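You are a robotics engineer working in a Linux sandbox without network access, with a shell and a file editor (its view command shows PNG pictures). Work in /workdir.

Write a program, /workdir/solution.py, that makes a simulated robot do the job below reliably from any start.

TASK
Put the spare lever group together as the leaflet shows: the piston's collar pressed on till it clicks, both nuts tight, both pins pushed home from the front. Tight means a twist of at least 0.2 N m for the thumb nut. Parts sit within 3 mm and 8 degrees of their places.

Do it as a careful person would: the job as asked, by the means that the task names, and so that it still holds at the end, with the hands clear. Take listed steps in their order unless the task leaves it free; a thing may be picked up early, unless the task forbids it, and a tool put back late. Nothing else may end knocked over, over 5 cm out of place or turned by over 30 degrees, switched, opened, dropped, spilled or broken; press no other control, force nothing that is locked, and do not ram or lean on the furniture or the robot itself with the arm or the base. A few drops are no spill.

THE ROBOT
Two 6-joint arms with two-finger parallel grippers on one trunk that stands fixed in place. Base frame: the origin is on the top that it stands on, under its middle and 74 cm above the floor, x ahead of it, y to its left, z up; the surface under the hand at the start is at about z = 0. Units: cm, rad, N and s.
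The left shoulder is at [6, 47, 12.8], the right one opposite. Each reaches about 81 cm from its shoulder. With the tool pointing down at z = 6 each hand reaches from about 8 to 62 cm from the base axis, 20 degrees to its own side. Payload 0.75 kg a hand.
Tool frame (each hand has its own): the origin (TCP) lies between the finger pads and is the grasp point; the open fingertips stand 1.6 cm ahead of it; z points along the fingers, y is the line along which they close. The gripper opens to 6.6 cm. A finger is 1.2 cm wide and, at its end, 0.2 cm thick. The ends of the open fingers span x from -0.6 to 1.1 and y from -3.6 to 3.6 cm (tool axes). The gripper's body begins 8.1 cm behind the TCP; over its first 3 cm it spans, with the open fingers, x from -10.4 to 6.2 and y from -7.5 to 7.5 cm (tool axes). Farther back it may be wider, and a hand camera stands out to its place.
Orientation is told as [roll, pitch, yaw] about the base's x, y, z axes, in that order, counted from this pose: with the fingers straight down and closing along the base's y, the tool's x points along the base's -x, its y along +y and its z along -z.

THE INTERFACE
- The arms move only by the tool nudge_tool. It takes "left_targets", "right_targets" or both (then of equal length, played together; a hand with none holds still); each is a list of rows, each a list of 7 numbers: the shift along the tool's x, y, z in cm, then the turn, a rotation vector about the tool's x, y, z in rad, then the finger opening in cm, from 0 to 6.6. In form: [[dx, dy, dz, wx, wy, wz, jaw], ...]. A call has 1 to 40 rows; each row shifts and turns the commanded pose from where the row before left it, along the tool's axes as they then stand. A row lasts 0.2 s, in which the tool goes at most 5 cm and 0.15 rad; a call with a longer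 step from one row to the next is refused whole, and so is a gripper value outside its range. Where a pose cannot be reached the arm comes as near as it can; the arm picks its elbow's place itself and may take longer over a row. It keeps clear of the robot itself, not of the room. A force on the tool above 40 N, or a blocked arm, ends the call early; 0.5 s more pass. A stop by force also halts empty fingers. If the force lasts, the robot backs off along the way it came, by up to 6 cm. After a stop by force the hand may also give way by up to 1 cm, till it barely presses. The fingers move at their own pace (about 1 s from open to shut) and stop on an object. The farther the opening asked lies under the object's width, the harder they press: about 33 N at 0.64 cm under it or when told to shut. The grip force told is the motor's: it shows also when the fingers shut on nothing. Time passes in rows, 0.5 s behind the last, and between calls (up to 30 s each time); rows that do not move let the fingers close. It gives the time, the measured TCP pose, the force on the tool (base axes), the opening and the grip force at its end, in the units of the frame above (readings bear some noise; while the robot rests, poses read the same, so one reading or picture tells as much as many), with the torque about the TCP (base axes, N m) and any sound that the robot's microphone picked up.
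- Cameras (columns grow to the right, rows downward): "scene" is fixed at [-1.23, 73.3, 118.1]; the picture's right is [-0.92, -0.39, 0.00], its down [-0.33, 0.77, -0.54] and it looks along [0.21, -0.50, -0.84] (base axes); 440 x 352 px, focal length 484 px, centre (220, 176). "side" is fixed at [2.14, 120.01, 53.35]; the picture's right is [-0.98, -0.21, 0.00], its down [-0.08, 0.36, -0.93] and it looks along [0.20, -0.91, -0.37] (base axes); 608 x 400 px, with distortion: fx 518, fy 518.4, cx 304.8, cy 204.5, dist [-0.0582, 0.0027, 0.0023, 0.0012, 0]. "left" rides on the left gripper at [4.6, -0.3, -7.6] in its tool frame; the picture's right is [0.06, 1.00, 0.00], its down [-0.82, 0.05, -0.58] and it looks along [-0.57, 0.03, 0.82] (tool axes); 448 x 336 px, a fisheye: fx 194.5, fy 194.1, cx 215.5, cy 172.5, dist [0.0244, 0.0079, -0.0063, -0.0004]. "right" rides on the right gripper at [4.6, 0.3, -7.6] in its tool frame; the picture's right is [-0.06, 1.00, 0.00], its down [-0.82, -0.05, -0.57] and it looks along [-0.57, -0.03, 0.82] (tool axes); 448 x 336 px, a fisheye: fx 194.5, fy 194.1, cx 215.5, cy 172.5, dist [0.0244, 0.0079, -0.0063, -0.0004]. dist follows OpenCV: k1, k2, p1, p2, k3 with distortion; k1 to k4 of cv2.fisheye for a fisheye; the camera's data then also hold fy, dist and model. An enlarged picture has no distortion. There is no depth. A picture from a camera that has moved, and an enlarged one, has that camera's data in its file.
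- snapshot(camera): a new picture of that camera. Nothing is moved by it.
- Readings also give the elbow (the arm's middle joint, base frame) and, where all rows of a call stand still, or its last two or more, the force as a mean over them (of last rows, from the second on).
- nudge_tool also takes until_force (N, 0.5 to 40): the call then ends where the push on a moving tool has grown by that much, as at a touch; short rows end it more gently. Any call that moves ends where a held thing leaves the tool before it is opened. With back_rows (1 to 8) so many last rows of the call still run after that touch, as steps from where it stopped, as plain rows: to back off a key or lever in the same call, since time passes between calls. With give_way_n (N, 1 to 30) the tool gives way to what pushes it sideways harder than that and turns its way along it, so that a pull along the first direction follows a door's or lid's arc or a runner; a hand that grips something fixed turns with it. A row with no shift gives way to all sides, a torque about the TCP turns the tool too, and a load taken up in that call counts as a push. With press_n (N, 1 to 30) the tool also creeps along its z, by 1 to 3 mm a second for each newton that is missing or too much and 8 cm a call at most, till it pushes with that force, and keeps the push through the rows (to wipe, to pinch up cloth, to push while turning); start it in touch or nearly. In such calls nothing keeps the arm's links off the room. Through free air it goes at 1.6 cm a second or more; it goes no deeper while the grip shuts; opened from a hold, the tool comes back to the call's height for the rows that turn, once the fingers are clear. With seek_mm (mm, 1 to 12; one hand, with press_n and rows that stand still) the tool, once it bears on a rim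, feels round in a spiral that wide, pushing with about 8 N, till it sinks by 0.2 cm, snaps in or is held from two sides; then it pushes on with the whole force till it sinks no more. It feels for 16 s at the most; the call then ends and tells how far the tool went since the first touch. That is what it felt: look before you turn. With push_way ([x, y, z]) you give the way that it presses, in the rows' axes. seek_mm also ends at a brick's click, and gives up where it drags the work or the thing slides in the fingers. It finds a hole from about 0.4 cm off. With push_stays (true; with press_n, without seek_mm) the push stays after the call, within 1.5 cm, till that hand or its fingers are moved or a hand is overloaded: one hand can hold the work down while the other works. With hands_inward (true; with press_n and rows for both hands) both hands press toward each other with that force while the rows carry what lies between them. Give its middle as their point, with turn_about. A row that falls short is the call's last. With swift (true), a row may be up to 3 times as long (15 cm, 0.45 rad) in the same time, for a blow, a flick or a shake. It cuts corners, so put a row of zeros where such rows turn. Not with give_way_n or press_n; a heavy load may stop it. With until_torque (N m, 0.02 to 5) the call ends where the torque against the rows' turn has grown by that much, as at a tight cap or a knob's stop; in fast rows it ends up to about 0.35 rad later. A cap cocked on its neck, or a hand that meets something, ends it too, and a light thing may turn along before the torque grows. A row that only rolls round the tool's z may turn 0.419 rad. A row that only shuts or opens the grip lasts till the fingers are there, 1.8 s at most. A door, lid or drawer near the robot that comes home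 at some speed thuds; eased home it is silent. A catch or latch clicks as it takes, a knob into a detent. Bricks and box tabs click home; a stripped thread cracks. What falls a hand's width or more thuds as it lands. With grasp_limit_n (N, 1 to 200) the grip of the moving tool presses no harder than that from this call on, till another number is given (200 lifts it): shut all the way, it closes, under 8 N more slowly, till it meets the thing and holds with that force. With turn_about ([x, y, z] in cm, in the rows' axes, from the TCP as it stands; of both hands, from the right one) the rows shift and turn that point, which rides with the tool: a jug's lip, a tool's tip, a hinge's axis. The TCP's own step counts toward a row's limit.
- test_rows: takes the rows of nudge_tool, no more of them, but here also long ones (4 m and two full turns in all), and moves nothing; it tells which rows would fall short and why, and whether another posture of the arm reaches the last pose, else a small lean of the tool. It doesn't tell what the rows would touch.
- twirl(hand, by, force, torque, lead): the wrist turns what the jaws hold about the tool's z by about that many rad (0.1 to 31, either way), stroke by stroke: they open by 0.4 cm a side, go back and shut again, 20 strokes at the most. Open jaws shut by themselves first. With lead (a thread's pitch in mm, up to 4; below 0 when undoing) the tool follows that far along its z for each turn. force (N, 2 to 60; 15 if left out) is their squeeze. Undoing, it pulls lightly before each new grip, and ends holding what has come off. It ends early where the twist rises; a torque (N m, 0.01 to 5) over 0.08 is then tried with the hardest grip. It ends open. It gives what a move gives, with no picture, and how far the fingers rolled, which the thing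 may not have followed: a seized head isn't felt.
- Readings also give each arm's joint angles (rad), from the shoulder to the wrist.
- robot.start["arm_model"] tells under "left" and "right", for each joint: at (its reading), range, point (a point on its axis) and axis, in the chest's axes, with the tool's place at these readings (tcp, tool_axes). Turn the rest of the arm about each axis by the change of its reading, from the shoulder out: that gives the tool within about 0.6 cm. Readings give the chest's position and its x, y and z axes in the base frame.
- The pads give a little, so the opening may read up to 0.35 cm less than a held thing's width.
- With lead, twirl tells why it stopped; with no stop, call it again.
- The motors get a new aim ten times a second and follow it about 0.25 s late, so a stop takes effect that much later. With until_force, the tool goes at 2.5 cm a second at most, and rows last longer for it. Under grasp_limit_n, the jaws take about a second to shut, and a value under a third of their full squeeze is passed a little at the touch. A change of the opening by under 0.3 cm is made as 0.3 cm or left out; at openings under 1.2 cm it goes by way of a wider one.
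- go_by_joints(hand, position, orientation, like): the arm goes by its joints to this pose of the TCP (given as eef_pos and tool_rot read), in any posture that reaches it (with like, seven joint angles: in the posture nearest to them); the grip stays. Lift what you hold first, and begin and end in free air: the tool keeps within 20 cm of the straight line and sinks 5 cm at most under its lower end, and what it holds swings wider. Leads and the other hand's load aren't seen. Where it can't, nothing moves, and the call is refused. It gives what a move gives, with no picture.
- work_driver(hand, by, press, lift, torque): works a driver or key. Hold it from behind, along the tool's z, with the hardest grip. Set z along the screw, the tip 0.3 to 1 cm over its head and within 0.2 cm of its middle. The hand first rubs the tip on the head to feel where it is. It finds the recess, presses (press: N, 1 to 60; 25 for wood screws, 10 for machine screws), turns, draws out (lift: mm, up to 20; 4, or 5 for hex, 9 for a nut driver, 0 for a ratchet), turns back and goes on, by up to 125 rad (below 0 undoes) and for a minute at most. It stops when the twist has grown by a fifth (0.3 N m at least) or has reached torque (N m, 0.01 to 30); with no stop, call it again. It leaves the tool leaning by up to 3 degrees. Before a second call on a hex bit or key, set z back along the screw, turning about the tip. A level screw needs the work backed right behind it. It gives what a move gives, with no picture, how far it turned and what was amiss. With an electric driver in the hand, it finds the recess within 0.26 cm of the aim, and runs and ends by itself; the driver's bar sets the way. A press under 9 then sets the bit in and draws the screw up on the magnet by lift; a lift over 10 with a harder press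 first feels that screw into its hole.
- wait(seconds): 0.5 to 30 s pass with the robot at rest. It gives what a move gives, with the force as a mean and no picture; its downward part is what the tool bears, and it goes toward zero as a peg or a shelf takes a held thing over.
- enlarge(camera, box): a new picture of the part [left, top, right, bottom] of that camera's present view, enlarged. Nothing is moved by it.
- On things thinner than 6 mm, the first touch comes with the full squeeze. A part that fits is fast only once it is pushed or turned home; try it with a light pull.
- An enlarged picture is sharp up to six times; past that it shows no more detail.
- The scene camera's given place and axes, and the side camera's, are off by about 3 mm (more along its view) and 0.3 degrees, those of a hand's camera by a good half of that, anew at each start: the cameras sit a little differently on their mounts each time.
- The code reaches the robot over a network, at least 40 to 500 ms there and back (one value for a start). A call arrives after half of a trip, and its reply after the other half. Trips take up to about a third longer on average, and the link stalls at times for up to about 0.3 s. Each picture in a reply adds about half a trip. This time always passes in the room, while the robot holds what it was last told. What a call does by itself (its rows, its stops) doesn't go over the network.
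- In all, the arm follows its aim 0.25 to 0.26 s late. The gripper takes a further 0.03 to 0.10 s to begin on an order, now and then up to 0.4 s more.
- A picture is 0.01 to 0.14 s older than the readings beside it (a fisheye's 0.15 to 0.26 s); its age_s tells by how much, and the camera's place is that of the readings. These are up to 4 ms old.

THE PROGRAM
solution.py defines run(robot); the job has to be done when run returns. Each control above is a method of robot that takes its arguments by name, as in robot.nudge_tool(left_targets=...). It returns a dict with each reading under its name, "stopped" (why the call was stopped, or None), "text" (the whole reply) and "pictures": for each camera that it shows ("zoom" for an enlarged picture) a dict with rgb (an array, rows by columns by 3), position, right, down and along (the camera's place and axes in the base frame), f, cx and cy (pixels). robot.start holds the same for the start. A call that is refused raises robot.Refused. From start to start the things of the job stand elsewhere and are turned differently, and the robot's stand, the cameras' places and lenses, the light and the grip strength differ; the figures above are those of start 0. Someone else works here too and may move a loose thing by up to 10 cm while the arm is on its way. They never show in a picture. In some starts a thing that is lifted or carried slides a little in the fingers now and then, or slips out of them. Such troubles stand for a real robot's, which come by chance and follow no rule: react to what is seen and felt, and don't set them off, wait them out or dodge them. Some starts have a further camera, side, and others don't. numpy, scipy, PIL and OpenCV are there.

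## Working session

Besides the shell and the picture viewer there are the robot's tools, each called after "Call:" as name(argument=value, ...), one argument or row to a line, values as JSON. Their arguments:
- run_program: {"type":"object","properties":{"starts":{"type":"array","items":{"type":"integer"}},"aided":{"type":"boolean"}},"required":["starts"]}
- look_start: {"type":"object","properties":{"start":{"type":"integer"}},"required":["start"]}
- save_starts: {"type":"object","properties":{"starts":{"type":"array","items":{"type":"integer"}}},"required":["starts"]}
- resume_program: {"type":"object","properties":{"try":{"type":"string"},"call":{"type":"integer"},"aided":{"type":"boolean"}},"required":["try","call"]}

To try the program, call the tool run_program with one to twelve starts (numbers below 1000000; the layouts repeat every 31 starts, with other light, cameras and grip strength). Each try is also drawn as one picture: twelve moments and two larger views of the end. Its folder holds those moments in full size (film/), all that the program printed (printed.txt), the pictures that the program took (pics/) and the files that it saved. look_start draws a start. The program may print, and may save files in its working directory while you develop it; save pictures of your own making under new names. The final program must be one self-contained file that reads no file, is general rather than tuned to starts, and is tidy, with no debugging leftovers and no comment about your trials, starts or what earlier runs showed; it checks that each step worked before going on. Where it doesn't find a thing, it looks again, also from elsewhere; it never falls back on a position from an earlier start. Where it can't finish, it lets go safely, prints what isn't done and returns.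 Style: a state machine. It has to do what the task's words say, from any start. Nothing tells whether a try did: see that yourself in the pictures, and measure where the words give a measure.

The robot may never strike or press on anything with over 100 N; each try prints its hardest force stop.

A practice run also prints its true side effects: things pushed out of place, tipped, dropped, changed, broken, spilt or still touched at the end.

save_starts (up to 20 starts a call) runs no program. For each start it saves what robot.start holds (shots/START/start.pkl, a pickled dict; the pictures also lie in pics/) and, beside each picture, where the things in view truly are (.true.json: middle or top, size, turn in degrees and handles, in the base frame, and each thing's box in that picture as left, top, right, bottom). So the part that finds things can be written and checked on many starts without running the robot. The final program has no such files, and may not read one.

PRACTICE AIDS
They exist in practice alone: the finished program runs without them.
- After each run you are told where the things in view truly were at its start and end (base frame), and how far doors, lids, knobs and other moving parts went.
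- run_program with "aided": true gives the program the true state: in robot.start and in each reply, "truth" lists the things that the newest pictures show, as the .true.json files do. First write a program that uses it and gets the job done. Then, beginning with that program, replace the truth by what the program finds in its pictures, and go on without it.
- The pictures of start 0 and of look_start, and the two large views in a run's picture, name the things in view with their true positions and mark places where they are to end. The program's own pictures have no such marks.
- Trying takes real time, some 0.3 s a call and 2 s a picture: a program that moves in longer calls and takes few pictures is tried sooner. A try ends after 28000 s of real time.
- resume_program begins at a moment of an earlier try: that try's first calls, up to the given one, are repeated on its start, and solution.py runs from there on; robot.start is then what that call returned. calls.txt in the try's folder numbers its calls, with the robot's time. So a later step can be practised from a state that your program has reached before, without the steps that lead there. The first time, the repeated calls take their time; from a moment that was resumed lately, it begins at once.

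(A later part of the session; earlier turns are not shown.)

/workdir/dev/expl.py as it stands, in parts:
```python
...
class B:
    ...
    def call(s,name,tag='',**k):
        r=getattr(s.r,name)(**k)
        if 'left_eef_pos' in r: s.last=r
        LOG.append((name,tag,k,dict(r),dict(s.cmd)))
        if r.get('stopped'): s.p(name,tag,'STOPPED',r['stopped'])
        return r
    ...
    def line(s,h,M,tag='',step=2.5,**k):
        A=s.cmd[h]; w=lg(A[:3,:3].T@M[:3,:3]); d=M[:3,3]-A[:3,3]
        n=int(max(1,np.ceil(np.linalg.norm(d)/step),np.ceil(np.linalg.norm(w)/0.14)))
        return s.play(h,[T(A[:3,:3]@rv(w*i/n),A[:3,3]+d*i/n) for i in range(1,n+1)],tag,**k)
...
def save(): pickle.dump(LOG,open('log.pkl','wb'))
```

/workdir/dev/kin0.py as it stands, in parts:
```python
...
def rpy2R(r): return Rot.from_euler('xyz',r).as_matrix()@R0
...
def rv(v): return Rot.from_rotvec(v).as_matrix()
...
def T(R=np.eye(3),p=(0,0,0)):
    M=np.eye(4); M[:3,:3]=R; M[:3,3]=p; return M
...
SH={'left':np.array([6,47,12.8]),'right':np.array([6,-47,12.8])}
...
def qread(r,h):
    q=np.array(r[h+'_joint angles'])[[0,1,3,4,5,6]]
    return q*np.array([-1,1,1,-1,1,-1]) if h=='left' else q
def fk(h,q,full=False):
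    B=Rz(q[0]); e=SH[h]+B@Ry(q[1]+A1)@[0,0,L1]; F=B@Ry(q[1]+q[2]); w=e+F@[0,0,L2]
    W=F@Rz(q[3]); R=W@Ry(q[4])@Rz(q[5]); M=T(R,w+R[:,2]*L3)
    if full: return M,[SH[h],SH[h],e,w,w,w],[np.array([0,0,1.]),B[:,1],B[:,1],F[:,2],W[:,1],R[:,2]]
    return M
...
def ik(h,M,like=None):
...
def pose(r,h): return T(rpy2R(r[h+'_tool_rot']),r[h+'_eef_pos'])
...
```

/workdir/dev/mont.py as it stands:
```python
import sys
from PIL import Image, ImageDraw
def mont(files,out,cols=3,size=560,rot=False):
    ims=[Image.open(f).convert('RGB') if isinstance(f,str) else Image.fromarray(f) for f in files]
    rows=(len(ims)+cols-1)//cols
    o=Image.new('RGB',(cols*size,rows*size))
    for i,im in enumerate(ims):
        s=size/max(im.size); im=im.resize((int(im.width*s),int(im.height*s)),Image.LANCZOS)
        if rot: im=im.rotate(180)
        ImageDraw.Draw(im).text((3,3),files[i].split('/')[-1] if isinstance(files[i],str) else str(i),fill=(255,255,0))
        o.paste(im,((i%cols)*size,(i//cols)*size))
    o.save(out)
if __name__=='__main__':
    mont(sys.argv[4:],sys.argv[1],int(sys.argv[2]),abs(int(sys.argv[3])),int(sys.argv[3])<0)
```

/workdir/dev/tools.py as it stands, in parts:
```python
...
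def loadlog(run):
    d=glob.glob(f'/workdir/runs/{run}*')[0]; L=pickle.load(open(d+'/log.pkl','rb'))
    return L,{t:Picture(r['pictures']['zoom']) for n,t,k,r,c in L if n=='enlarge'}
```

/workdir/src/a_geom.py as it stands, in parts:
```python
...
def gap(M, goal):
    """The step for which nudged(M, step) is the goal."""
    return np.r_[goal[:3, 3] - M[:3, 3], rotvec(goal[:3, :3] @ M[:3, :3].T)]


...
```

Call:
run_program(
  starts=[16,10,3],
)

```text
start 16: the program ran to its end; ended at 139 s after 94 calls; force stops 0; side effects: none; picture: runs/007_start16/film.png
truly, at the start (base frame, cm): spare group head middle [35.6, 6.4, 7.9], turned -90.0 degrees; cylinder liner middle [36.7, 22.9, 3.2], turned 1.0 degrees; piston middle [34.5, 36.6, 6.4], turned -33.0 degrees; piston seal middle [23.4, 14.6, 0.4], turned 15.0 degrees; piston seal middle [47.1, -5.9, 0.4], turned -91.0 degrees; spacer ring middle [20.8, 31.1, 0.4], turned -153.0 degrees; cylinder cover middle [32.2, -17.2, 2.3], turned -88.0 degrees; hand lever middle [43.9, -23.4, 3.9], turned -88.0 degrees; cross pin middle [35.4, -26.6, 3.4], turned -88.0 degrees; cross pin middle [35.6, -31.6, 3.4], turned -88.0 degrees; piston collar middle [49.3, 21.4, 0.8], turned -111.0 degrees; thumb nut middle [25.5, -26.5, 1.6], turned -88.0 degrees; thumb nut middle [25.7, -32.5, 1.6], turned -88.0 degrees; parts board middle [34.9, -23.7, 2.4], turned -88.0 degrees; lever group leaflet middle [64.7, 3.1, 13.3], turned -89.0 degrees
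truly, at the end (base frame, cm): spare group head middle [35.6, 6.4, 7.9], turned -90.0 degrees; cylinder liner middle [36.7, 22.9, 3.2], turned 1.0 degrees; piston middle [34.5, 36.6, 6.4], turned -33.0 degrees; piston seal middle [23.4, 14.6, 0.4], turned 15.0 degrees; piston seal middle [47.1, -5.9, 0.4], turned -91.0 degrees; spacer ring middle [20.8, 31.1, 0.4], turned -153.0 degrees; cylinder cover middle [32.2, -17.2, 2.3], turned -88.0 degrees; hand lever middle [43.9, -23.4, 3.9], turned -88.0 degrees; cross pin middle [35.4, -26.6, 3.4], turned -88.0 degrees; cross pin middle [35.6, -31.6, 3.4], turned -88.0 degrees; piston collar middle [49.3, 21.4, 0.8], turned -111.0 degrees; thumb nut middle [25.5, -26.5, 1.6], turned -88.0 degrees; thumb nut middle [25.7, -32.5, 1.6], turned -88.0 degrees; parts board middle [34.9, -23.7, 2.4], turned -88.0 degrees; worn cone burr middle [27.6, 46.4, 2.0], turned -90.0 degrees; mill crank middle [41.6, 49.2, 16.3], turned -90.0 degrees

start 10: the program ran to its end; ended at 136 s after 94 calls; force stops 0; side effects: none; picture: runs/007_start10/film.png
truly, at the start (base frame, cm): spare group head middle [36.3, 4.2, 7.9], turned -90.0 degrees; cylinder liner middle [44.6, 23.1, 3.2], turned 109.0 degrees; piston middle [44.7, 34.3, 6.4], turned -83.0 degrees; piston seal middle [13.1, 35.5, 0.4], turned -31.0 degrees; piston seal middle [23.8, 10.5, 0.4], turned -175.0 degrees; spacer ring middle [22.0, 21.5, 0.4], turned 154.0 degrees; cylinder cover middle [30.3, -17.8, 2.3], turned -111.0 degrees; hand lever middle [38.6, -28.2, 3.9], turned -111.0 degrees; cross pin middle [29.5, -27.7, 3.4], turned -111.0 degrees; cross pin middle [27.7, -32.4, 3.4], turned -111.0 degrees; piston collar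 middle [33.5, 23.2, 0.8], turned -76.0 degrees; thumb nut middle [20.5, -23.6, 1.6], turned -111.0 degrees; thumb nut middle [18.8, -30.2, 1.6], turned -149.0 degrees; parts board middle [30.2, -24.8, 2.4], turned -111.0 degrees; lever group leaflet middle [64.0, 4.4, 13.3], turned -90.0 degrees; mill crank middle [41.6, 49.2, 16.3], turned -90.0 degrees
truly, at the end (base frame, cm): spare group head middle [36.3, 4.2, 7.9], turned -90.0 degrees; cylinder liner middle [44.6, 23.1, 3.2], turned 109.0 degrees; piston middle [44.7, 34.3, 6.4], turned -83.0 degrees; piston seal middle [13.1, 35.5, 0.4], turned -31.0 degrees; piston seal middle [23.8, 10.5, 0.4], turned -175.0 degrees; spacer ring middle [22.0, 21.5, 0.4], turned 154.0 degrees; cylinder cover middle [30.3, -17.8, 2.3], turned -111.0 degrees; hand lever middle [38.6, -28.2, 3.9], turned -111.0 degrees; cross pin middle [29.5, -27.7, 3.4], turned -111.0 degrees; cross pin middle [27.7, -32.4, 3.4], turned -111.0 degrees; piston collar middle [33.5, 23.2, 0.8], turned -76.0 degrees; thumb nut middle [20.5, -23.6, 1.6], turned -111.0 degrees; thumb nut middle [18.8, -30.2, 1.6], turned -149.0 degrees; parts board middle [30.2, -24.8, 2.4], turned -111.0 degrees; worn cone burr middle [27.6, 46.4, 2.0], turned -90.0 degrees; mill crank middle [41.6, 49.2, 16.3], turned -90.0 degrees

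start 3: the program ran to its end; ended at 154 s after 94 calls; force stops 0; side effects: none; picture: runs/007_start3/film.png
truly, at the start (base frame, cm): spare group head middle [36.1, -8.2, 7.9], turned -179.0 degrees; cylinder liner middle [37.7, 19.5, 3.2], turned 19.0 degrees; piston middle [47.3, 18.3, 6.4], turned -106.0 degrees; piston seal middle [18.4, 26.0, 0.4], turned -177.0 degrees; piston seal middle [25.3, 3.7, 0.4], turned -72.0 degrees; spacer ring middle [45.9, 10.0, 0.4], turned -158.0 degrees; cylinder cover middle [27.8, -27.5, 2.3], turned -93.0 degrees; hand lever middle [39.0, -34.7, 3.9], turned -93.0 degrees; cross pin middle [30.2, -37.1, 3.4], turned -93.0 degrees; cross pin middle [30.0, -42.1, 3.4], turned -93.0 degrees; piston collar middle [38.9, 2.8, 0.8], turned -80.0 degrees; thumb nut middle [20.4, -36.2, 1.6], turned -93.0 degrees; thumb nut middle [19.3, -43.9, 1.6], turned -27.0 degrees; crank nut middle [41.6, 43.4, 16.3], turned -90.0 degrees; mill hopper middle [41.6, 43.4, 11.5], turned -90.0 degrees; mill crank middle [41.6, 39.2, 16.3], turned -90.0 degrees
truly, at the end (base frame, cm): spare group head middle [36.1, -8.2, 7.9], turned -179.0 degrees; cylinder liner middle [37.7, 19.5, 3.2], turned 19.0 degrees; piston middle [47.3, 18.3, 6.4], turned -106.0 degrees; piston seal middle [18.4, 26.0, 0.4], turned -177.0 degrees; piston seal middle [25.3, 3.7, 0.4], turned -72.0 degrees; spacer ring middle [45.9, 10.0, 0.4], turned -158.0 degrees; cylinder cover middle [27.8, -27.5, 2.3], turned -93.0 degrees; hand lever middle [39.0, -34.7, 3.9], turned -93.0 degrees; cross pin middle [30.2, -37.1, 3.4], turned -93.0 degrees; cross pin middle [30.0, -42.1, 3.4], turned -93.0 degrees; piston collar middle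 [38.9, 2.8, 0.8], turned -80.0 degrees; thumb nut middle [20.4, -36.2, 1.6], turned -93.0 degrees; thumb nut middle [19.3, -43.9, 1.6], turned -27.0 degrees; worn cone burr middle [27.6, 36.4, 2.0], turned -90.0 degrees; mill crank middle [41.6, 39.2, 16.3], turned -90.0 degrees; crank nut middle [41.6, 43.4, 16.3], turned -90.0 degrees
```

```bash
cd /workdir/dev && cat > fr1.py <<'E'
from tools import *
import kin0 as K
import sys
for run,hs in (('007_start16',['left']),):
  L,_=loadlog(run)
  for h in hs:
    q00=None
    for i,(n,tag,k,r,c) in enumerate(L[:49]):
        if n=='start': 
            continue
        q=K.qread(r,h); q=K.ik(h,K.pose(r,h),q); qc=K.ik(h,c[h],q)
        if tag=='' : q00=qc
        M,pts,ax=K.fk(h,q,True)
        F=np.array(r[h+'_wrist_force']); Mo=np.array(r[h+'_moment'])
        tau=np.array([ax[j]@(np.cross((M[:3,3]-pts[j])/100,F)+Mo) for j in range(6)])
        print(f"{tag:6s} {r['t']:5.1f} c{np.degrees(qc-q00)[0]:5.1f} q",np.degrees(q-q00).round(2),'e',np.degrees(qc-q).round(2),'tau',tau.round(2))
E
python3 fr1.py
```

```text
         1.2 c  0.0 q [-0.01 -0.3   0.48  0.11 -0.22  0.03] e [ 0.01  0.3  -0.48 -0.11  0.22 -0.03] tau [-0.18  1.76  2.79 -0.11  2.41  0.02]
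         3.1 c  0.0 q [-0.27  0.69  0.94 -0.08 -1.04 -0.39] e [ 0.27 -0.69 -0.94  0.08  1.04  0.39] tau [-0.29 -0.33 -2.88 -0.05 -1.94 -0.  ]
stair    3.9 c  0.4 q [ 0.29  0.7   0.91 -0.05 -0.66  0.41] e [ 0.11 -0.3  -1.31  0.45  1.06 -0.01] tau [-0.19  1.02  0.61 -0.15 -0.27 -0.02]
stair    4.8 c  0.8 q [0.85 0.7  0.31 0.43 0.27 0.92] e [-0.05  0.1  -1.11  0.37  0.53 -0.12] tau [-0.47  1.3   2.02 -0.31  0.73  0.  ]
stair    5.6 c  1.2 q [ 1.34  0.72 -0.08  0.87  0.43  1.59] e [-0.14  0.48 -1.12  0.33  0.77 -0.39] tau [-0.08  0.69  2.14 -0.08  1.13  0.01]
stair    6.4 c  1.6 q [ 1.81  0.69 -0.15  0.96  0.6   1.55] e [-0.21  0.91 -1.45  0.64  1.    0.05] tau [-0.3   0.85  2.34 -0.24  1.17  0.01]
stair    7.2 c  2.0 q [ 2.01  0.67 -0.7   1.59  1.08  1.97] e [-0.01  1.33 -1.3   0.41  0.92  0.03] tau [-0.53  0.76  2.82 -0.33  1.65  0.04]
stair    8.1 c  2.4 q [ 2.63  1.   -1.21  1.81  1.66  2.76] e [-0.23  1.4  -1.19  0.59  0.74 -0.36] tau [ 0.21  0.43  2.66 -0.    1.69 -0.01]
stair    8.9 c  2.8 q [ 3.05  1.6  -1.85  2.1   2.21  2.9 ] e [-0.25  1.2  -0.95  0.7   0.59 -0.1 ] tau [-0.12  0.56  2.74 -0.18  1.72 -0.01]
stair    9.7 c  2.4 q [ 2.69  1.76 -2.01  2.12  2.39  2.78] e [-0.29  0.64 -0.39  0.28  0.01 -0.38] tau [ 0.26 -0.51 -0.54  0.09  0.04  0.01]
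stair   10.6 c  2.0 q [ 2.29  1.7  -1.81  2.04  1.94  2.35] e [-0.29  0.3  -0.19 -0.04  0.06 -0.35] tau [ 0.22 -0.59 -1.82  0.21 -0.96  0.01]
stair   11.4 c  1.6 q [ 2.03  1.67 -1.49  1.53  1.47  1.88] e [-0.43 -0.07 -0.11  0.07  0.13 -0.28] tau [-0.04 -0.84 -2.14  0.06 -1.08  0.02]
stair   12.2 c  1.2 q [ 1.64  1.61 -1.36  1.08  1.32  1.42] e [-0.44 -0.41  0.16  0.12 -0.12 -0.22] tau [ 0.1  -0.49 -1.82  0.14 -1.01 -0.02]
stair   13.0 c  0.8 q [ 1.18  1.59 -0.75  0.65  0.74  0.89] e [-0.38 -0.79 -0.05  0.15  0.06 -0.09] tau [ 0.06 -0.55 -3.22  0.1  -2.1  -0.01]
stair   14.0 c  0.4 q [ 0.65  1.31 -0.4   0.09  0.35  0.67] e [-0.25 -0.91  0.    0.31  0.05 -0.27] tau [ 0.15 -0.52 -3.21  0.04 -2.09  0.05]
stair   14.8 c  0.0 q [ 0.47  0.83  0.23 -0.24 -0.04  0.33] e [-0.47 -0.83 -0.23  0.24  0.04 -0.33] tau [ 0.37 -0.52 -3.05  0.2  -1.92  0.02]
stair   15.6 c -0.4 q [-0.11  0.43  0.75 -0.37 -0.67 -0.21] e [-0.29 -0.83 -0.35 -0.03  0.27 -0.19] tau [ 0.34 -0.78 -3.44  0.22 -2.08 -0.  ]
stair   16.4 c -0.8 q [-0.6   0.15  1.06 -0.74 -0.89 -0.81] e [-0.2  -0.95 -0.26 -0.06  0.09  0.01] tau [ 0.12 -0.26 -2.87  0.08 -1.93 -0.01]
stair   17.2 c -1.2 q [-0.86 -0.41  1.45 -1.41 -1.37 -1.05] e [-0.34 -0.79 -0.25  0.21  0.17 -0.15] tau [ 0.12 -0.35 -2.89  0.08 -1.92  0.02]
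stair   18.0 c -1.6 q [-1.27 -1.16  2.36 -1.64 -2.08 -1.47] e [-0.33 -0.44 -0.76  0.04  0.48 -0.13] tau [-0.25  0.14 -2.77 -0.09 -2.06  0.03]
stair   18.8 c -2.0 q [-1.82 -1.28  2.34 -1.94 -2.03 -1.65] e [-0.18 -0.72 -0.34 -0.06  0.03 -0.35] tau [ 0.32  0.38 -2.03  0.17 -1.64  0.  ]
stair   19.6 c -1.6 q [-1.6  -1.33  2.31 -1.9  -1.91 -1.55] e [ 0.   -0.27 -0.71  0.3   0.31 -0.05] tau [-0.06  0.71  0.16 -0.11 -0.45 -0.03]
stair   20.4 c -1.2 q [-1.   -1.38  2.37 -1.86 -1.87 -0.89] e [-0.2   0.18 -1.17  0.66  0.67 -0.31] tau [-0.49  1.06  1.05 -0.27  0.08  0.01]
stair   21.2 c -0.8 q [-0.66 -1.31  1.86 -1.31 -1.3  -0.49] e [-0.14  0.51 -1.06  0.51  0.5  -0.31] tau [-0.04  1.34  2.5  -0.04  1.02 -0.04]
stair   22.0 c -0.4 q [-0.28 -1.35  1.81 -0.91 -1.27 -0.29] e [-0.12  0.95 -1.41  0.51  0.87 -0.11] tau [ 0.21  0.95  2.09  0.1   0.95 -0.01]
stair   22.8 c  0.0 q [ 0.09 -1.23  1.04 -0.26 -0.64  0.17] e [-0.09  1.23 -1.04  0.26  0.64 -0.17] tau [-0.55  0.79  2.98 -0.35  1.71 -0.02]
stair   23.6 c  0.4 q [ 0.61 -0.85  0.76 -0.07 -0.3   0.83] e [-0.21  1.25 -1.16  0.47  0.7  -0.43] tau [ 0.03  0.55  2.46 -0.02  1.48 -0.01]
stair   24.4 c  0.8 q [ 1.14 -0.39  0.18  0.16  0.18  0.94] e [-0.34  1.19 -0.98  0.64  0.62 -0.14] tau [-0.13  0.67  2.85 -0.14  1.7  -0.01]
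stair   25.3 c  1.2 q [ 1.46  0.33 -0.64  0.72  1.    1.69] e [-0.26  0.87 -0.56  0.48  0.2  -0.49] tau [-0.26  0.66  2.89 -0.23  1.73 -0.  ]
creep   26.4 c  1.2 q [ 1.49  0.47 -0.82  0.78  1.15  1.62] e [-0.29  0.73 -0.38  0.42  0.05 -0.42] tau [-0.49  0.54  2.54 -0.33  1.52 -0.03]
creep   27.4 c  1.2 q [ 1.52  0.45 -0.79  0.78  1.15  1.65] e [-0.32  0.75 -0.41  0.42  0.05 -0.45] tau [-0.06  0.61  2.47 -0.13  1.48  0.02]
creep   29.0 c  1.2 q [ 1.5   0.42 -0.78  0.84  1.06  1.64] e [-0.3   0.78 -0.42  0.36  0.14 -0.44] tau [-0.29  0.12  1.97 -0.18  1.36  0.02]
creep   31.6 c  1.2 q [ 1.53  0.46 -0.86  0.84  1.11  1.66] e [-0.33  0.74 -0.34  0.36  0.09 -0.46] tau [-0.02  0.42  1.98 -0.1   1.22 -0.02]
creep   36.2 c  1.2 q [ 1.53  0.6  -1.07  0.85  1.18  1.66] e [-0.33  0.6  -0.13  0.35  0.02 -0.46] tau [0.12 0.03 1.19 0.03 0.84 0.02]
creep   44.8 c  1.2 q [ 1.59  0.72 -1.19  0.78  1.26  1.72] e [-0.39  0.48 -0.01  0.42 -0.06 -0.52] tau [ 0.27 -0.07  0.74  0.1   0.59 -0.01]
from    46.4 c  0.0 q [ 0.39  0.89  0.02  0.09 -0.14  0.35] e [-0.39 -0.89 -0.02 -0.09  0.14 -0.35] tau [ 0.38 -0.3  -2.99  0.25 -2.06 -0.  ]
dither  49.2 c  0.0 q [ 0.24 -0.14  0.29 -0.2  -0.07  0.16] e [-0.24  0.14 -0.29  0.2   0.07 -0.16] tau [ 0.4   0.16 -0.49  0.25 -0.44  0.02]
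from    50.8 c  0.0 q [-0.35 -1.19  0.59 -0.09 -0.25 -0.24] e [ 0.35  1.19 -0.59  0.09  0.25  0.24] tau [-0.34  0.78  3.06 -0.24  1.8   0.01]
dither  53.6 c  0.0 q [ 0.11 -0.61  0.71 -0.17 -0.35  0.2 ] e [-0.11  0.61 -0.71  0.17  0.35 -0.2 ] tau [ 0.07 -0.46 -1.87 -0.05 -1.07 -0.01]
from    55.2 c  0.0 q [ 0.39  0.84 -0.11  0.02  0.13  0.51] e [-0.39 -0.84  0.11 -0.02 -0.13 -0.51] tau [-0.02 -0.4  -3.26  0.08 -2.19  0.01]
dither  58.0 c  0.0 q [ 0.21 -0.3   0.43 -0.2  -0.05  0.18] e [-0.21  0.3  -0.43  0.2   0.05 -0.18] tau [-0.01  0.81  0.69  0.04  0.11 -0.01]
from    59.6 c  0.0 q [ 0.01 -1.13  0.76 -0.26 -0.45 -0.02] e [-0.01  1.13 -0.76  0.26  0.45  0.02] tau [-0.3   1.17  2.97 -0.19  1.51 -0.01]
dither  62.5 c  0.0 q [ 0.17 -0.36  0.74 -0.26 -0.42  0.08] e [-0.17  0.36 -0.74  0.26  0.42 -0.08] tau [-0.22  1.09  1.83 -0.06  0.75 -0.01]
from    64.3 c  0.0 q [ 0.39  0.8   0.01 -0.01 -0.12  0.39] e [-0.39 -0.8  -0.01  0.01  0.12 -0.39] tau [-0.33 -0.57 -3.14 -0.1  -2.    0.01]
over    65.9 c  0.0 q [ 0.15 -0.46  0.6  -0.29 -0.13  0.11] e [-0.15  0.46 -0.6   0.29  0.13 -0.11] tau [-0.23  1.18  2.37 -0.16  1.    0.  ]
from    67.5 c  0.0 q [ 0.06 -1.45  1.21 -0.51 -0.62 -0.01] e [-0.06  1.45 -1.21  0.51  0.62  0.01] tau [-0.26  0.79  3.17 -0.18  1.91 -0.01]
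over    69.1 c  0.0 q [ 0.41 -0.47  0.59  0.07 -0.21  0.42] e [-0.41  0.47 -0.59 -0.07  0.21 -0.42] tau [ 0.23 -0.34 -0.98  0.17 -0.51  0.04]
        71.1 c  0.0 q [ 0.4  -0.48  0.63  0.07 -0.24  0.41] e [-0.4   0.48 -0.63 -0.07  0.24 -0.41] tau [-0.05 -0.24 -0.64  0.04 -0.3  -0.02]
```

```bash
cd /workdir/dev && cat > fr2.py <<'E'
from tools import *
import kin0 as K
import sys
for run,hs in (('007_start10',['right']),):
  L,_=loadlog(run)
  for h in hs:
    q00=None
    for i,(n,tag,k,r,c) in enumerate(L[47:]):
        q=K.qread(r,h); q=K.ik(h,K.pose(r,h),q); qc=K.ik(h,c[h],q)
        if tag=='' : q00=qc
        if q00 is None: continue
        g=gap(c[h],K.pose(r,h))
        F=np.array(r[h+'_wrist_force']); Mo=np.array(r[h+'_moment'])
        print(f"{tag:6s} {r['t']:5.1f} c{np.degrees(qc-q00)[0]:5.1f} e",np.degrees(qc-q).round(2),'dp',g[:3].round(2),np.degrees(g[3:]).round(1),'F',F,Mo)
print(L[40][3]['text'])
E
python3 fr2.py
```

```text
        69.2 c  0.0 e [ 0.05  0.54 -0.04  0.15 -0.24  0.2 ] dp [-0.07 -0.21  0.42] [ 0.1 -0.3  0.1] F [-8.5 -9.8 -6.9] [ 0.19 -0.12  0.04]
        71.0 c  0.0 e [ 0.01  0.28  0.38  0.15 -0.4   0.16] dp [-0.03 -0.12  0.42] [ 0.1 -0.3  0.1] F [ -8.2 -10.3  -5.7] [ 0.21 -0.14  0.02]
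stair   71.7 c  0.4 e [ 0.18  0.43  0.2   0.22 -0.19  0.14] dp [ 0.09 -0.23  0.46] [ 0.2 -0.5 -0.1] F [-7.2 -9.2 -6.1] [ 0.15 -0.25  0.  ]
stair   72.5 c  0.8 e [ 0.22  0.81 -0.37  0.19  0.38 -0.03] dp [ 0.11 -0.25  0.48] [ 0.5 -0.7 -0.3] F [-7.  -9.5 -5.7] [ 0.16 -0.23 -0.02]
stair   73.3 c  1.2 e [ 0.19  0.66 -0.32  0.27  0.13  0.32] dp [ 0.08 -0.28  0.39] [ 0.2 -0.5  0.1] F [-8.2 -9.  -5.9] [ 0.12 -0.18 -0.03]
stair   74.1 c  1.6 e [ 0.12  0.99 -0.65  0.29  0.49  0.15] dp [ 0.04 -0.25  0.49] [ 0.5 -0.8 -0. ] F [-2.8 -3.4 -0.5] [-0.06 -0.03 -0.01]
stair   74.9 c  2.0 e [ 0.16  1.02 -0.97  0.24  0.52 -0.03] dp [ 0.01 -0.32  0.35] [ 0.3 -0.5 -0.3] F [-9.2 -9.9 -6.5] [ 0.14 -0.2  -0.02]
stair   75.6 c  2.4 e [ 0.04  0.62 -0.51  0.39  0.07  0.06] dp [-0.01 -0.26  0.26] [-0.1 -0.4 -0.1] F [ -8.3 -12.   -6.2] [ 0.16 -0.21  0.04]
stair   76.4 c  2.8 e [-0.01  0.89 -0.84  0.42  0.36 -0.19] dp [-0.05 -0.27  0.31] [ 0.  -0.6 -0.3] F [ -9.4 -10.4  -6.8] [ 0.17 -0.24  0.  ]
stair   77.2 c  2.4 e [-0.23  0.45 -0.38 -0.02 -0.05 -0.31] dp [-0.27 -0.02  0.19] [ 0.  -0.  -0.1] F [-7.  -6.7 -3.5] [ 0.01 -0.01 -0.01]
stair   78.0 c  2.0 e [-0.29 -0.05 -0.1  -0.04 -0.11 -0.38] dp [-0.23  0.12 -0.1 ] [-0.2  0.2 -0.1] F [3.5 5.8 4.6] [-0.18  0.23  0.01]
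stair   78.8 c  1.6 e [-0.29 -0.52  0.39 -0.08 -0.56 -0.18] dp [-0.21  0.17 -0.23] [-0.5  0.5  0.1] F [3.  3.3 2.9] [-0.14  0.24  0.02]
stair   79.5 c  1.2 e [-0.21 -0.84  0.4  -0.25 -0.45 -0.03] dp [-0.14  0.24 -0.49] [-0.5  0.8  0.2] F [2.1 3.3 1.9] [-0.11  0.21  0.01]
stair   80.4 c  0.8 e [-0.23 -1.25  0.45 -0.13 -0.33 -0.31] dp [-0.03  0.32 -0.81] [-0.8  0.8 -0.1] F [ 0.9  2.6 -0.6] [ 0.14 -0.02 -0.01]
stair   81.2 c  0.4 e [-0.15 -1.56  0.7  -0.21 -0.53 -0.05] dp [ 0.03  0.33 -0.93] [-0.9  1.1  0.2] F [ 9.  10.6  6.1] [-0.2   0.2  -0.05]
stair   82.0 c  0.0 e [-0.24 -1.94  0.74  0.03 -0.68  0.01] dp [ 0.06  0.35 -1.23] [-1.4  1.2  0.2] F [ 8.  10.5  3.3] [-0.07  0.17 -0.02]
stair   82.8 c -0.4 e [-0.19 -2.2   0.92 -0.2  -0.82 -0.25] dp [ 0.07  0.4  -1.36] [-1.4  1.6 -0. ] F [11.  12.6  6.4] [-0.14  0.21 -0.03]
stair   83.6 c -0.8 e [-0.25 -1.97  0.73 -0.04 -0.44  0.03] dp [ 0.11  0.44 -1.26] [-1.2  1.2  0.3] F [10.3 12.4  5.5] [-0.13  0.23 -0.02]
stair   84.4 c -1.2 e [-0.31 -1.86  0.57  0.08 -0.48 -0.22] dp [ 0.06  0.39 -1.25] [-1.3  1.2  0.1] F [10.6 11.5  5.6] [-0.15  0.22  0.01]
stair   85.3 c -1.6 e [-0.24 -2.03  0.78 -0.23 -0.77 -0.25] dp [ 0.02  0.42 -1.28] [-1.3  1.6  0. ] F [10.2 11.   5.4] [-0.07  0.18 -0.02]
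stair   86.0 c -2.0 e [-0.38 -2.12  0.85 -0.09 -0.64 -0.19] dp [ 0.03  0.52 -1.32] [-1.3  1.4  0.2] F [10.3 10.9  6. ] [-0.11  0.2   0.01]
stair   86.8 c -1.6 e [ 0.04 -1.51  0.08  0.18 -0.07  0.2 ] dp [ 0.27  0.14 -1.21] [-1.2  0.9  0.1] F [9.6 7.9 3.2] [-0.05  0.   -0.02]
stair   87.6 c -1.2 e [-0.01 -1.2  -0.33  0.42  0.23  0.01] dp [ 0.26  0.07 -1.16] [-1.2  0.6 -0.1] F [11.2 10.8  6.6] [-0.23  0.08 -0.04]
stair   88.4 c -0.8 e [ 0.05 -0.83  0.02  0.22 -0.1  -0.26] dp [ 0.17  0.02 -0.67] [-0.8  0.5 -0.4] F [-4.  -4.  -5.1] [ 0.09 -0.24  0.03]
stair   89.2 c -0.4 e [-0.07 -0.49  0.29  0.55 -0.2   0.02] dp [ 0.16 -0.02 -0.26] [-0.7 -0.1 -0. ] F [-6.3 -7.1 -6.6] [ 0.16 -0.19 -0.02]
stair   90.0 c  0.0 e [-0.02  0.03  0.04  0.31 -0.12 -0.01] dp [ 0.04 -0.09  0.05] [-0.2 -0.2 -0.1] F [-6.4 -8.3 -5.8] [ 0.15 -0.21  0.02]
stair   90.7 c  0.4 e [ 0.08  0.31 -0.13  0.34  0.13 -0.1 ] dp [ 0.1  -0.16  0.19] [ 0.  -0.4 -0.3] F [-2.8 -3.6 -0.1] [-0.06  0.   -0.01]
stair   91.6 c  0.8 e [ 0.03  0.48 -0.11  0.38  0.07  0.16] dp [ 0.05 -0.17  0.34] [ 0.1 -0.6  0. ] F [-4.2 -6.4 -3.1] [ 0.02 -0.1  -0.02]
stair   92.4 c  1.2 e [-0.06  0.92 -0.74  0.38  0.71 -0.13] dp [-0.01 -0.13  0.38] [ 0.4 -0.9 -0.2] F [-7.6 -8.8 -5.3] [ 0.14 -0.21 -0.02]
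creep   93.5 c  1.2 e [-0.06  0.8  -0.64  0.32  0.62 -0.15] dp [-0.02 -0.1   0.34] [ 0.4 -0.7 -0.2] F [-6.5 -8.6 -4.5] [ 0.09 -0.18  0.02]
creep   94.5 c  1.2 e [-0.07  0.78 -0.6   0.32  0.61 -0.04] dp [-0.02 -0.09  0.34] [ 0.4 -0.7 -0.1] F [-6.2 -8.1 -4.5] [ 0.12 -0.14  0.01]
creep   96.1 c  1.2 e [-0.09  0.75 -0.47  0.32  0.51 -0.06] dp [-0.03 -0.08  0.38] [ 0.4 -0.7 -0.1] F [-5.9 -7.3 -3.8] [ 0.09 -0.15  0.  ]
creep   98.7 c  1.2 e [-0.11  0.69 -0.4   0.32  0.49 -0.09] dp [-0.03 -0.05  0.37] [ 0.4 -0.7 -0.1] F [-6.2 -6.7 -3.3] [ 0.07 -0.15 -0.01]
creep  103.3 c  1.2 e [-0.18  0.65 -0.38  0.32  0.51 -0.15] dp [-0.06  0.    0.35] [ 0.4 -0.7 -0.1] F [-3.6 -4.1 -1.7] [ 0.07 -0.09 -0.01]
creep  111.8 c  1.2 e [-0.22  0.37  0.05  0.29  0.11 -0.09] dp [-0.08  0.04  0.33] [ 0.2 -0.6  0.1] F [-4.1 -5.3 -2.9] [ 0.12 -0.1   0.04]
from   113.4 c  0.0 e [-0.4  -2.43  1.16  0.04 -0.81 -0.14] dp [ 0.06  0.54 -1.43] [-1.6  1.4  0.2] F [ 9.4 12.2  4.8] [-0.11  0.22  0.02]
dither 116.2 c  0.0 e [-0.25 -1.39  0.33  0.04 -0.23 -0.12] dp [ 0.03  0.32 -0.98] [-1.   0.8  0.1] F [4.1 5.8 1.3] [ 0.01 -0.05 -0.03]
from   117.8 c  0.0 e [ 0.14  0.44 -0.87  0.22  0.57  0.08] dp [ 0.08 -0.2  -0.08] [-0.  -0.3 -0.1] F [-5.4 -5.9 -4.6] [ 0.14 -0.25  0.  ]
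dither 120.5 c  0.0 e [-0.08  0.03 -0.06  0.19 -0.21  0.02] dp [-0.06 -0.07 -0.01] [-0.3  0.   0.1] F [-6.4 -8.2 -4.4] [ 0.14 -0.19 -0.03]
from   122.3 c  0.0 e [-0.21 -2.26  1.05 -0.17 -0.89 -0.12] dp [ 0.07  0.42 -1.34] [-1.4  1.5  0.1] F [11.  12.1  5.7] [-0.13  0.24  0.03]
dither 125.1 c  0.0 e [-0.02 -1.14 -0.27  0.15  0.06  0.14] dp [ 0.14  0.1  -1.08] [-1.1  0.8  0.1] F [ 1.7  1.8 -2.1] [ 0.04 -0.01  0.03]
from   126.7 c  0.0 e [ 0.07  0.95 -1.04  0.22  0.7   0.06] dp [-0.03 -0.23  0.25] [ 0.3 -0.6 -0.1] F [ -8.6 -10.1  -6.2] [ 0.16 -0.23 -0.01]
dither 129.5 c  0.0 e [ 0.16 -0.2  -0.24  0.09  0.26  0.01] dp [ 0.17 -0.06 -0.29] [-0.2  0.1 -0.2] F [2.3 1.5 0.4] [-0.06  0.   -0.01]
from   131.0 c  0.0 e [-0.33 -1.84  1.31 -0.07 -1.03 -0.39] dp [-0.02  0.42 -0.86] [-1.1  1.1 -0. ] F [2.5 3.8 0.6] [-0.11  0.21  0.01]
over   132.6 c  0.0 e [-0.02 -1.21  0.3   0.39 -0.25  0.07] dp [ 0.23  0.08 -0.85] [-1.1  0.5  0. ] F [6.  5.7 1.9] [-0.23  0.11 -0.03]
from   134.2 c  0.0 e [ 0.17  0.62 -0.48  0.27  0.3   0.05] dp [ 0.08 -0.25  0.27] [ 0.2 -0.5 -0.2] F [ -8.6 -10.4  -6.6] [ 0.12 -0.22  0.01]
over   135.8 c  0.0 e [-0.25 -0.6   0.17  0.21 -0.02  0.03] dp [ 0.    0.2  -0.41] [-0.5  0.2  0.2] F [6.  7.4 5.6] [-0.15  0.26 -0.04]
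t: 53.6
left_eef_pos: [30.46, 14.86, 25.26]
left_tool_rot: [0.011, 0.014, -0.3]
left_wrist_force: [8.3, -8.9, 5.7]
left_moment: [0.24, 0.07, -0.01]
left_width: 6.6
left_finger_force: 0.0
left_joint angles: [0.922, 0.171, 0.0, 1.269, 0.0, 1.719, 0.62]
left_elbow: [12.7, 38.19, 41.31]
right_eef_pos: [30.07, -24.72, 25.52]
right_tool_rot: [-0.007, 0.016, 0.298]
right_wrist_force: [6.0, 7.3, 3.8]
right_moment: [-0.15, 0.21, -0.02]
right_width: 6.6
right_finger_force: 0.0
right_joint angles: [0.745, -0.091, 0.0, 1.585, 0.002, 1.665, 0.447]
right_elbow: [8.41, -44.8, 43.21]
left joints allow a turn about the tool's z of: [3.665, -2.443]
right joints allow a turn about the tool's z of: [2.618, -3.491]
chest position: [-0.01, 0.02, 12.8]
chest axes: [[1.0, 0.0, 0.0], [0.0, 1.0, 0.0], [0.0, 0.0, 1.0]]
```

```bash
cd /workdir && cat > dev/e5.py <<'E'
def run(robot):
    b=B(robot)
    def go(rows,tag,**k):
        for h in SH:
            for r in rows: b.cmd[h]=b.cmd[h]@T(rv(r[3:6]),r[:3])
        return b.call('nudge_tool',tag,left_targets=[r+[6.6] for r in rows],right_targets=[r+[6.6] for r in rows],**k)
    try:
        b.line('right',T(rpy2R([0,0,0.3]),[35,-20,26])); b.line('left',T(rpy2R([0,0,-0.3]),[30,15,26]))
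        for i in range(8): go([[0,0,0,0,0,0]],'zero')
        for i in range(12): go([[0,0.03,0,0,0,0]],'tiny')
        for i in range(8): go([[0,0.03,0,0,0,0]]*5,'slow')
        for i in range(14): go([[0,0,0.3,0,0,0]],'down')
        for i in range(6): go([[0,0,-0.1,0,0,0]]*8,'upslow')
        for i in range(6): go([[0,0,0,0,0,0]]*8,'zero8')
    finally:
        save()
E
cat dev/kin0.py dev/expl.py dev/e5.py > solution.py
```

```text
(no output)
```

Call:
run_program(
  starts=[16],
)

```text
start 16: the program ran to its end; ended at 70 s after 56 calls; force stops 0; side effects: none; picture: runs/008_start16/film.png
truly, at the start (base frame, cm): spare group head middle [35.6, 6.4, 7.9], turned -90.0 degrees; cylinder liner middle [36.7, 22.9, 3.2], turned 1.0 degrees; piston middle [34.5, 36.6, 6.4], turned -33.0 degrees; piston seal middle [23.4, 14.6, 0.4], turned 15.0 degrees; piston seal middle [47.1, -5.9, 0.4], turned -91.0 degrees; spacer ring middle [20.8, 31.1, 0.4], turned -153.0 degrees; cylinder cover middle [32.2, -17.2, 2.3], turned -88.0 degrees; hand lever middle [43.9, -23.4, 3.9], turned -88.0 degrees; cross pin middle [35.4, -26.6, 3.4], turned -88.0 degrees; cross pin middle [35.6, -31.6, 3.4], turned -88.0 degrees; piston collar middle [49.3, 21.4, 0.8], turned -111.0 degrees; thumb nut middle [25.5, -26.5, 1.6], turned -88.0 degrees; thumb nut middle [25.7, -32.5, 1.6], turned -88.0 degrees; parts board middle [34.9, -23.7, 2.4], turned -88.0 degrees; lever group leaflet middle [64.7, 3.1, 13.3], turned -89.0 degrees
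truly, at the end (base frame, cm): spare group head middle [35.6, 6.4, 7.9], turned -90.0 degrees; cylinder liner middle [36.7, 22.9, 3.2], turned 1.0 degrees; piston middle [34.5, 36.6, 6.4], turned -33.0 degrees; piston seal middle [23.4, 14.6, 0.4], turned 15.0 degrees; piston seal middle [47.1, -5.9, 0.4], turned -91.0 degrees; spacer ring middle [20.8, 31.1, 0.4], turned -153.0 degrees; cylinder cover middle [32.2, -17.2, 2.3], turned -88.0 degrees; hand lever middle [43.9, -23.4, 3.9], turned -88.0 degrees; cross pin middle [35.4, -26.6, 3.4], turned -88.0 degrees; cross pin middle [35.6, -31.6, 3.4], turned -88.0 degrees; piston collar middle [49.3, 21.4, 0.8], turned -111.0 degrees; thumb nut middle [25.5, -26.5, 1.6], turned -88.0 degrees; thumb nut middle [25.7, -32.5, 1.6], turned -88.0 degrees; parts board middle [34.9, -23.7, 2.4], turned -88.0 degrees; mill crank middle [41.6, 49.2, 16.3], turned -90.0 degrees; worn cone burr middle [27.6, 46.4, 2.0], turned -90.0 degrees
```

```bash
cd /workdir/dev && cat > fr3.py <<'E'
from tools import *
import kin0 as K
import sys
L,_=loadlog(sys.argv[1])
for i,(n,tag,k,r,c) in enumerate(L[2:]):
    s=f"{tag:6s} {r['t']:5.1f}"
    for h in K.SH:
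        q=K.qread(r,h); q=K.ik(h,K.pose(r,h),q); qc=K.ik(h,c[h],q)
        g=gap(c[h],K.pose(r,h))
        s+=' | '+' '.join(f'{x:5.2f}' for x in np.degrees(qc-q))+' dp '+' '.join(f'{x:5.2f}' for x in g[:3])
    print(s)
E
python3 fr3.py 008
```

```text
         3.1 |  0.34 -0.61 -1.07  0.08  1.09  0.46 dp -0.08 -0.33 -0.98 |  0.17  0.36 -0.22  0.08  0.02 -0.22 dp  0.00 -0.20  0.13
zero     3.9 |  0.25 -0.56 -1.12  0.12  1.12  0.03 dp -0.05 -0.29 -0.97 |  0.16  0.31 -0.12  0.08 -0.03 -0.23 dp  0.01 -0.18  0.15
zero     4.7 |  0.25 -0.53 -1.16  0.12  1.13  0.03 dp -0.06 -0.28 -0.97 |  0.16  0.27 -0.06  0.08 -0.06 -0.23 dp  0.02 -0.17  0.16
zero     5.5 |  0.22 -0.54 -1.10  0.12  1.09  0.12 dp -0.04 -0.27 -0.95 |  0.15  0.26 -0.01  0.08 -0.09 -0.24 dp  0.02 -0.16  0.17
zero     6.3 |  0.21 -0.53 -1.10  0.12  1.08  0.11 dp -0.04 -0.26 -0.94 |  0.15  0.25  0.01  0.08 -0.11 -0.24 dp  0.02 -0.16  0.18
zero     7.1 |  0.21 -0.50 -1.14  0.12  1.09  0.11 dp -0.05 -0.25 -0.94 |  0.12  0.31 -0.07  0.13  0.01 -0.27 dp  0.02 -0.15  0.18
zero     7.9 |  0.20 -0.48 -1.14  0.12  1.07  0.10 dp -0.05 -0.24 -0.93 |  0.11  0.28 -0.03  0.13  0.01 -0.27 dp  0.03 -0.14  0.18
zero     8.7 |  0.20 -0.47 -1.14  0.12  1.06  0.09 dp -0.05 -0.23 -0.92 |  0.11  0.28 -0.01  0.13 -0.02 -0.27 dp  0.03 -0.14  0.19
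zero     9.5 |  0.20 -0.44 -1.16  0.12  1.05  0.10 dp -0.06 -0.22 -0.91 |  0.10  0.27  0.01  0.13 -0.02 -0.28 dp  0.03 -0.13  0.19
tiny    10.3 |  0.08 -0.42 -1.17  0.12  1.04 -0.02 dp  0.00 -0.16 -0.90 |  0.12  0.27 -0.01  0.13  0.00 -0.26 dp  0.04 -0.14  0.18
tiny    11.1 | -0.05 -0.43 -1.08  0.17  0.79 -0.15 dp  0.02 -0.07 -0.86 |  0.15  0.28 -0.03  0.13  0.00 -0.12 dp  0.05 -0.16  0.18
tiny    11.9 | -0.03 -0.49 -0.95  0.17  0.71 -0.12 dp  0.02 -0.10 -0.83 |  0.11  0.26  0.02  0.10 -0.07 -0.05 dp  0.02 -0.14  0.19
tiny    12.8 | -0.13 -0.47 -0.89  0.14  0.48 -0.22 dp  0.04  0.01 -0.79 |  0.05  0.21  0.08  0.08 -0.14  0.00 dp -0.01 -0.09  0.19
tiny    13.6 | -0.10 -0.53 -0.76  0.14  0.40 -0.20 dp  0.05 -0.02 -0.76 |  0.08  0.22  0.07  0.08 -0.14  0.03 dp -0.01 -0.11  0.19
tiny    14.4 | -0.07 -0.57 -0.69  0.14  0.37 -0.17 dp  0.04 -0.05 -0.75 |  0.11  0.25  0.03  0.08 -0.13  0.07 dp  0.00 -0.14  0.19
tiny    15.2 | -0.05 -0.47 -0.79  0.17  0.54 -0.15 dp  0.03 -0.07 -0.74 |  0.14  0.27  0.01  0.08 -0.12  0.10 dp  0.01 -0.16  0.19
tiny    16.0 |  0.04 -0.53 -0.66  0.17  0.46 -0.05 dp -0.01 -0.13 -0.71 |  0.13  0.35 -0.11  0.13  0.01  0.09 dp  0.01 -0.17  0.19
tiny    16.8 | -0.11 -0.56 -0.60  0.17  0.43 -0.20 dp  0.08 -0.08 -0.70 |  0.11  0.40 -0.14  0.13  0.00  0.07 dp -0.01 -0.18  0.20
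tiny    17.6 | -0.10 -0.58 -0.55  0.17  0.41 -0.19 dp  0.08 -0.09 -0.69 |  0.07  0.33 -0.02  0.08 -0.16  0.02 dp -0.05 -0.15  0.22
tiny    18.4 | -0.06 -0.59 -0.50  0.17  0.36 -0.16 dp  0.06 -0.11 -0.67 |  0.07  0.42 -0.11  0.13 -0.05  0.03 dp -0.04 -0.17  0.23
tiny    19.2 | -0.04 -0.61 -0.47  0.17  0.36 -0.13 dp  0.05 -0.12 -0.67 |  0.10  0.43 -0.11  0.13 -0.06  0.06 dp -0.03 -0.18  0.24
slow    20.8 | -0.02 -0.60 -0.31  0.19  0.35 -0.11 dp  0.06 -0.17 -0.58 |  0.12  0.29 -0.00  0.08 -0.13  0.07 dp -0.01 -0.16  0.20
slow    22.4 | -0.01 -0.78  0.02  0.19  0.19 -0.22 dp  0.10 -0.23 -0.53 |  0.15  0.30 -0.02  0.08 -0.13  0.17 dp  0.01 -0.18  0.20
slow    24.0 | -0.00 -0.72 -0.29  0.22  0.19 -0.20 dp  0.03 -0.16 -0.65 |  0.19  0.35 -0.10  0.08 -0.09  0.20 dp  0.01 -0.21  0.19
slow    25.6 | -0.07 -0.78 -0.26  0.22  0.21 -0.27 dp  0.09 -0.16 -0.67 |  0.13  0.36  0.09  0.08 -0.30  0.14 dp -0.04 -0.20  0.30
slow    27.2 | -0.07 -0.78 -0.33  0.22  0.29 -0.27 dp  0.09 -0.16 -0.71 |  0.12  0.40 -0.11  0.08 -0.13  0.14 dp -0.04 -0.20  0.22
slow    28.8 | -0.02 -0.85 -0.11  0.15  0.23 -0.23 dp  0.12 -0.21 -0.64 |  0.16  0.51 -0.28  0.08 -0.08  0.17 dp -0.06 -0.25  0.21
slow    30.4 |  0.00 -0.96  0.01  0.15  0.23 -0.09 dp  0.14 -0.27 -0.66 |  0.21  0.33  0.11  0.08 -0.29  0.16 dp  0.02 -0.23  0.29
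slow    32.0 | -0.10 -0.84 -0.07  0.15  0.18 -0.20 dp  0.16 -0.17 -0.61 |  0.17  0.38 -0.07  0.08 -0.16  0.13 dp -0.01 -0.22  0.23
down    32.8 | -0.12 -0.71 -0.09  0.15  0.07 -0.22 dp  0.12 -0.10 -0.53 |  0.16  0.25  0.66  0.09 -0.50  0.12 dp  0.06 -0.14  0.52
down    33.6 | -0.13 -0.74 -0.03  0.19  0.07 -0.23 dp  0.13 -0.12 -0.52 |  0.09  0.16  0.74  0.08 -0.63 -0.01 dp  0.03 -0.10  0.50
down    34.4 | -0.15 -0.76 -0.02  0.21 -0.05 -0.24 dp  0.11 -0.09 -0.53 |  0.12  0.07  0.60  0.05 -0.57  0.07 dp  0.04 -0.10  0.36
down    35.2 | -0.13 -0.71  0.11  0.19 -0.10 -0.23 dp  0.11 -0.10 -0.43 |  0.06 -0.04  0.51  0.16 -0.43  0.02 dp  0.07 -0.06  0.24
down    36.0 | -0.11 -0.80  0.28  0.19 -0.18 -0.21 dp  0.12 -0.14 -0.40 |  0.08 -0.09  0.47  0.10 -0.43  0.04 dp  0.07 -0.06  0.18
down    36.9 | -0.11 -0.74 -0.14  0.21  0.06 -0.22 dp  0.08 -0.09 -0.58 |  0.08 -0.12  0.57  0.10 -0.50  0.03 dp  0.08 -0.05  0.21
down    37.6 | -0.12 -0.67  0.10  0.18  0.01 -0.23 dp  0.12 -0.11 -0.41 |  0.08 -0.20  0.57  0.10 -0.43  0.03 dp  0.11 -0.02  0.16
down    38.5 | -0.14 -0.74  0.09  0.24 -0.02 -0.24 dp  0.11 -0.12 -0.46 |  0.08 -0.28  0.75  0.05 -0.62  0.02 dp  0.10 -0.00  0.19
down    39.3 | -0.12 -0.71  0.01  0.24  0.03 -0.23 dp  0.09 -0.11 -0.48 |  0.08 -0.25  0.72  0.10 -0.52  0.03 dp  0.13 -0.00  0.20
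down    40.1 | -0.13 -0.79 -0.05  0.21  0.02 -0.24 dp  0.09 -0.09 -0.57 |  0.10 -0.32  0.47  0.05 -0.43  0.04 dp  0.10 -0.02  0.02
down    40.9 | -0.30 -0.68 -0.06  0.24  0.08 -0.41 dp  0.17 -0.02 -0.50 |  0.09 -0.30  0.46  0.05 -0.44  0.03 dp  0.09 -0.02  0.03
down    41.7 | -0.37 -0.69 -0.13  0.16 -0.04 -0.49 dp  0.19  0.08 -0.54 |  0.05 -0.30  0.46  0.10 -0.34 -0.00 dp  0.11  0.01  0.03
down    42.5 | -0.41 -0.59  0.00  0.19 -0.11 -0.52 dp  0.20  0.09 -0.40 |  0.08 -0.33  0.37  0.02 -0.37 -0.03 dp  0.08 -0.01 -0.04
down    43.3 | -0.40 -0.61 -0.04  0.19 -0.04 -0.51 dp  0.20  0.08 -0.44 |  0.10 -0.39  0.33  0.02 -0.28 -0.01 dp  0.11 -0.00 -0.10
upslow  45.5 | -0.38 -0.47 -0.97  0.21  0.62 -0.49 dp  0.12  0.15 -0.83 | -0.01 -0.38 -0.20  0.12  0.19 -0.12 dp  0.07  0.02 -0.37
upslow  47.7 | -0.36 -0.32 -0.88  0.24  0.54 -0.47 dp  0.10  0.14 -0.68 | -0.04 -0.25 -0.00  0.12 -0.13 -0.14 dp  0.01 -0.01 -0.18
upslow  49.9 | -0.14 -0.23 -0.89  0.18  0.55 -0.25 dp -0.00  0.06 -0.62 | -0.01 -0.14 -0.12  0.07  0.03 -0.12 dp  0.01 -0.01 -0.16
upslow  52.1 | -0.18 -0.06 -1.06  0.22  0.58 -0.28 dp -0.03  0.11 -0.59 | -0.04  0.01 -0.03  0.10 -0.03 -0.08 dp -0.01 -0.02 -0.01
upslow  54.3 | -0.20  0.23 -1.25  0.22  0.68 -0.29 dp -0.06  0.17 -0.49 | -0.07  0.25 -0.03  0.11 -0.02 -0.17 dp -0.06 -0.04  0.16
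upslow  56.5 | -0.22  0.40 -1.15  0.26  0.57 -0.30 dp -0.08  0.20 -0.32 |  0.01  0.28 -0.29  0.05  0.11 -0.10 dp -0.06 -0.09  0.05
zero8   58.7 | -0.23  0.42 -0.92  0.21  0.50 -0.32 dp -0.04  0.19 -0.19 | -0.00  0.32 -0.28  0.11  0.16 -0.10 dp -0.04 -0.09  0.08
zero8   60.9 | -0.24  0.39 -0.79  0.21  0.39 -0.33 dp -0.03  0.19 -0.14 |  0.01  0.26 -0.17  0.11  0.10 -0.09 dp -0.02 -0.08  0.10
zero8   63.1 | -0.28  0.46 -0.76  0.24  0.46 -0.36 dp -0.01  0.19 -0.08 |  0.06  0.21 -0.08  0.11  0.07 -0.04 dp  0.02 -0.09  0.11
zero8   65.3 | -0.30  0.44 -0.65  0.24  0.37 -0.37 dp -0.00  0.19 -0.04 |  0.07  0.20 -0.03  0.11  0.04 -0.03 dp  0.03 -0.09  0.12
zero8   67.5 | -0.29  0.46 -0.69  0.24  0.38 -0.37 dp -0.01  0.20 -0.04 |  0.08  0.18 -0.01  0.11  0.04 -0.02 dp  0.04 -0.09  0.12
zero8   69.7 | -0.30  0.45 -0.62  0.24  0.34 -0.38 dp -0.00  0.20 -0.02 |  0.08  0.15  0.03  0.11  0.02 -0.02 dp  0.05 -0.08  0.12
```

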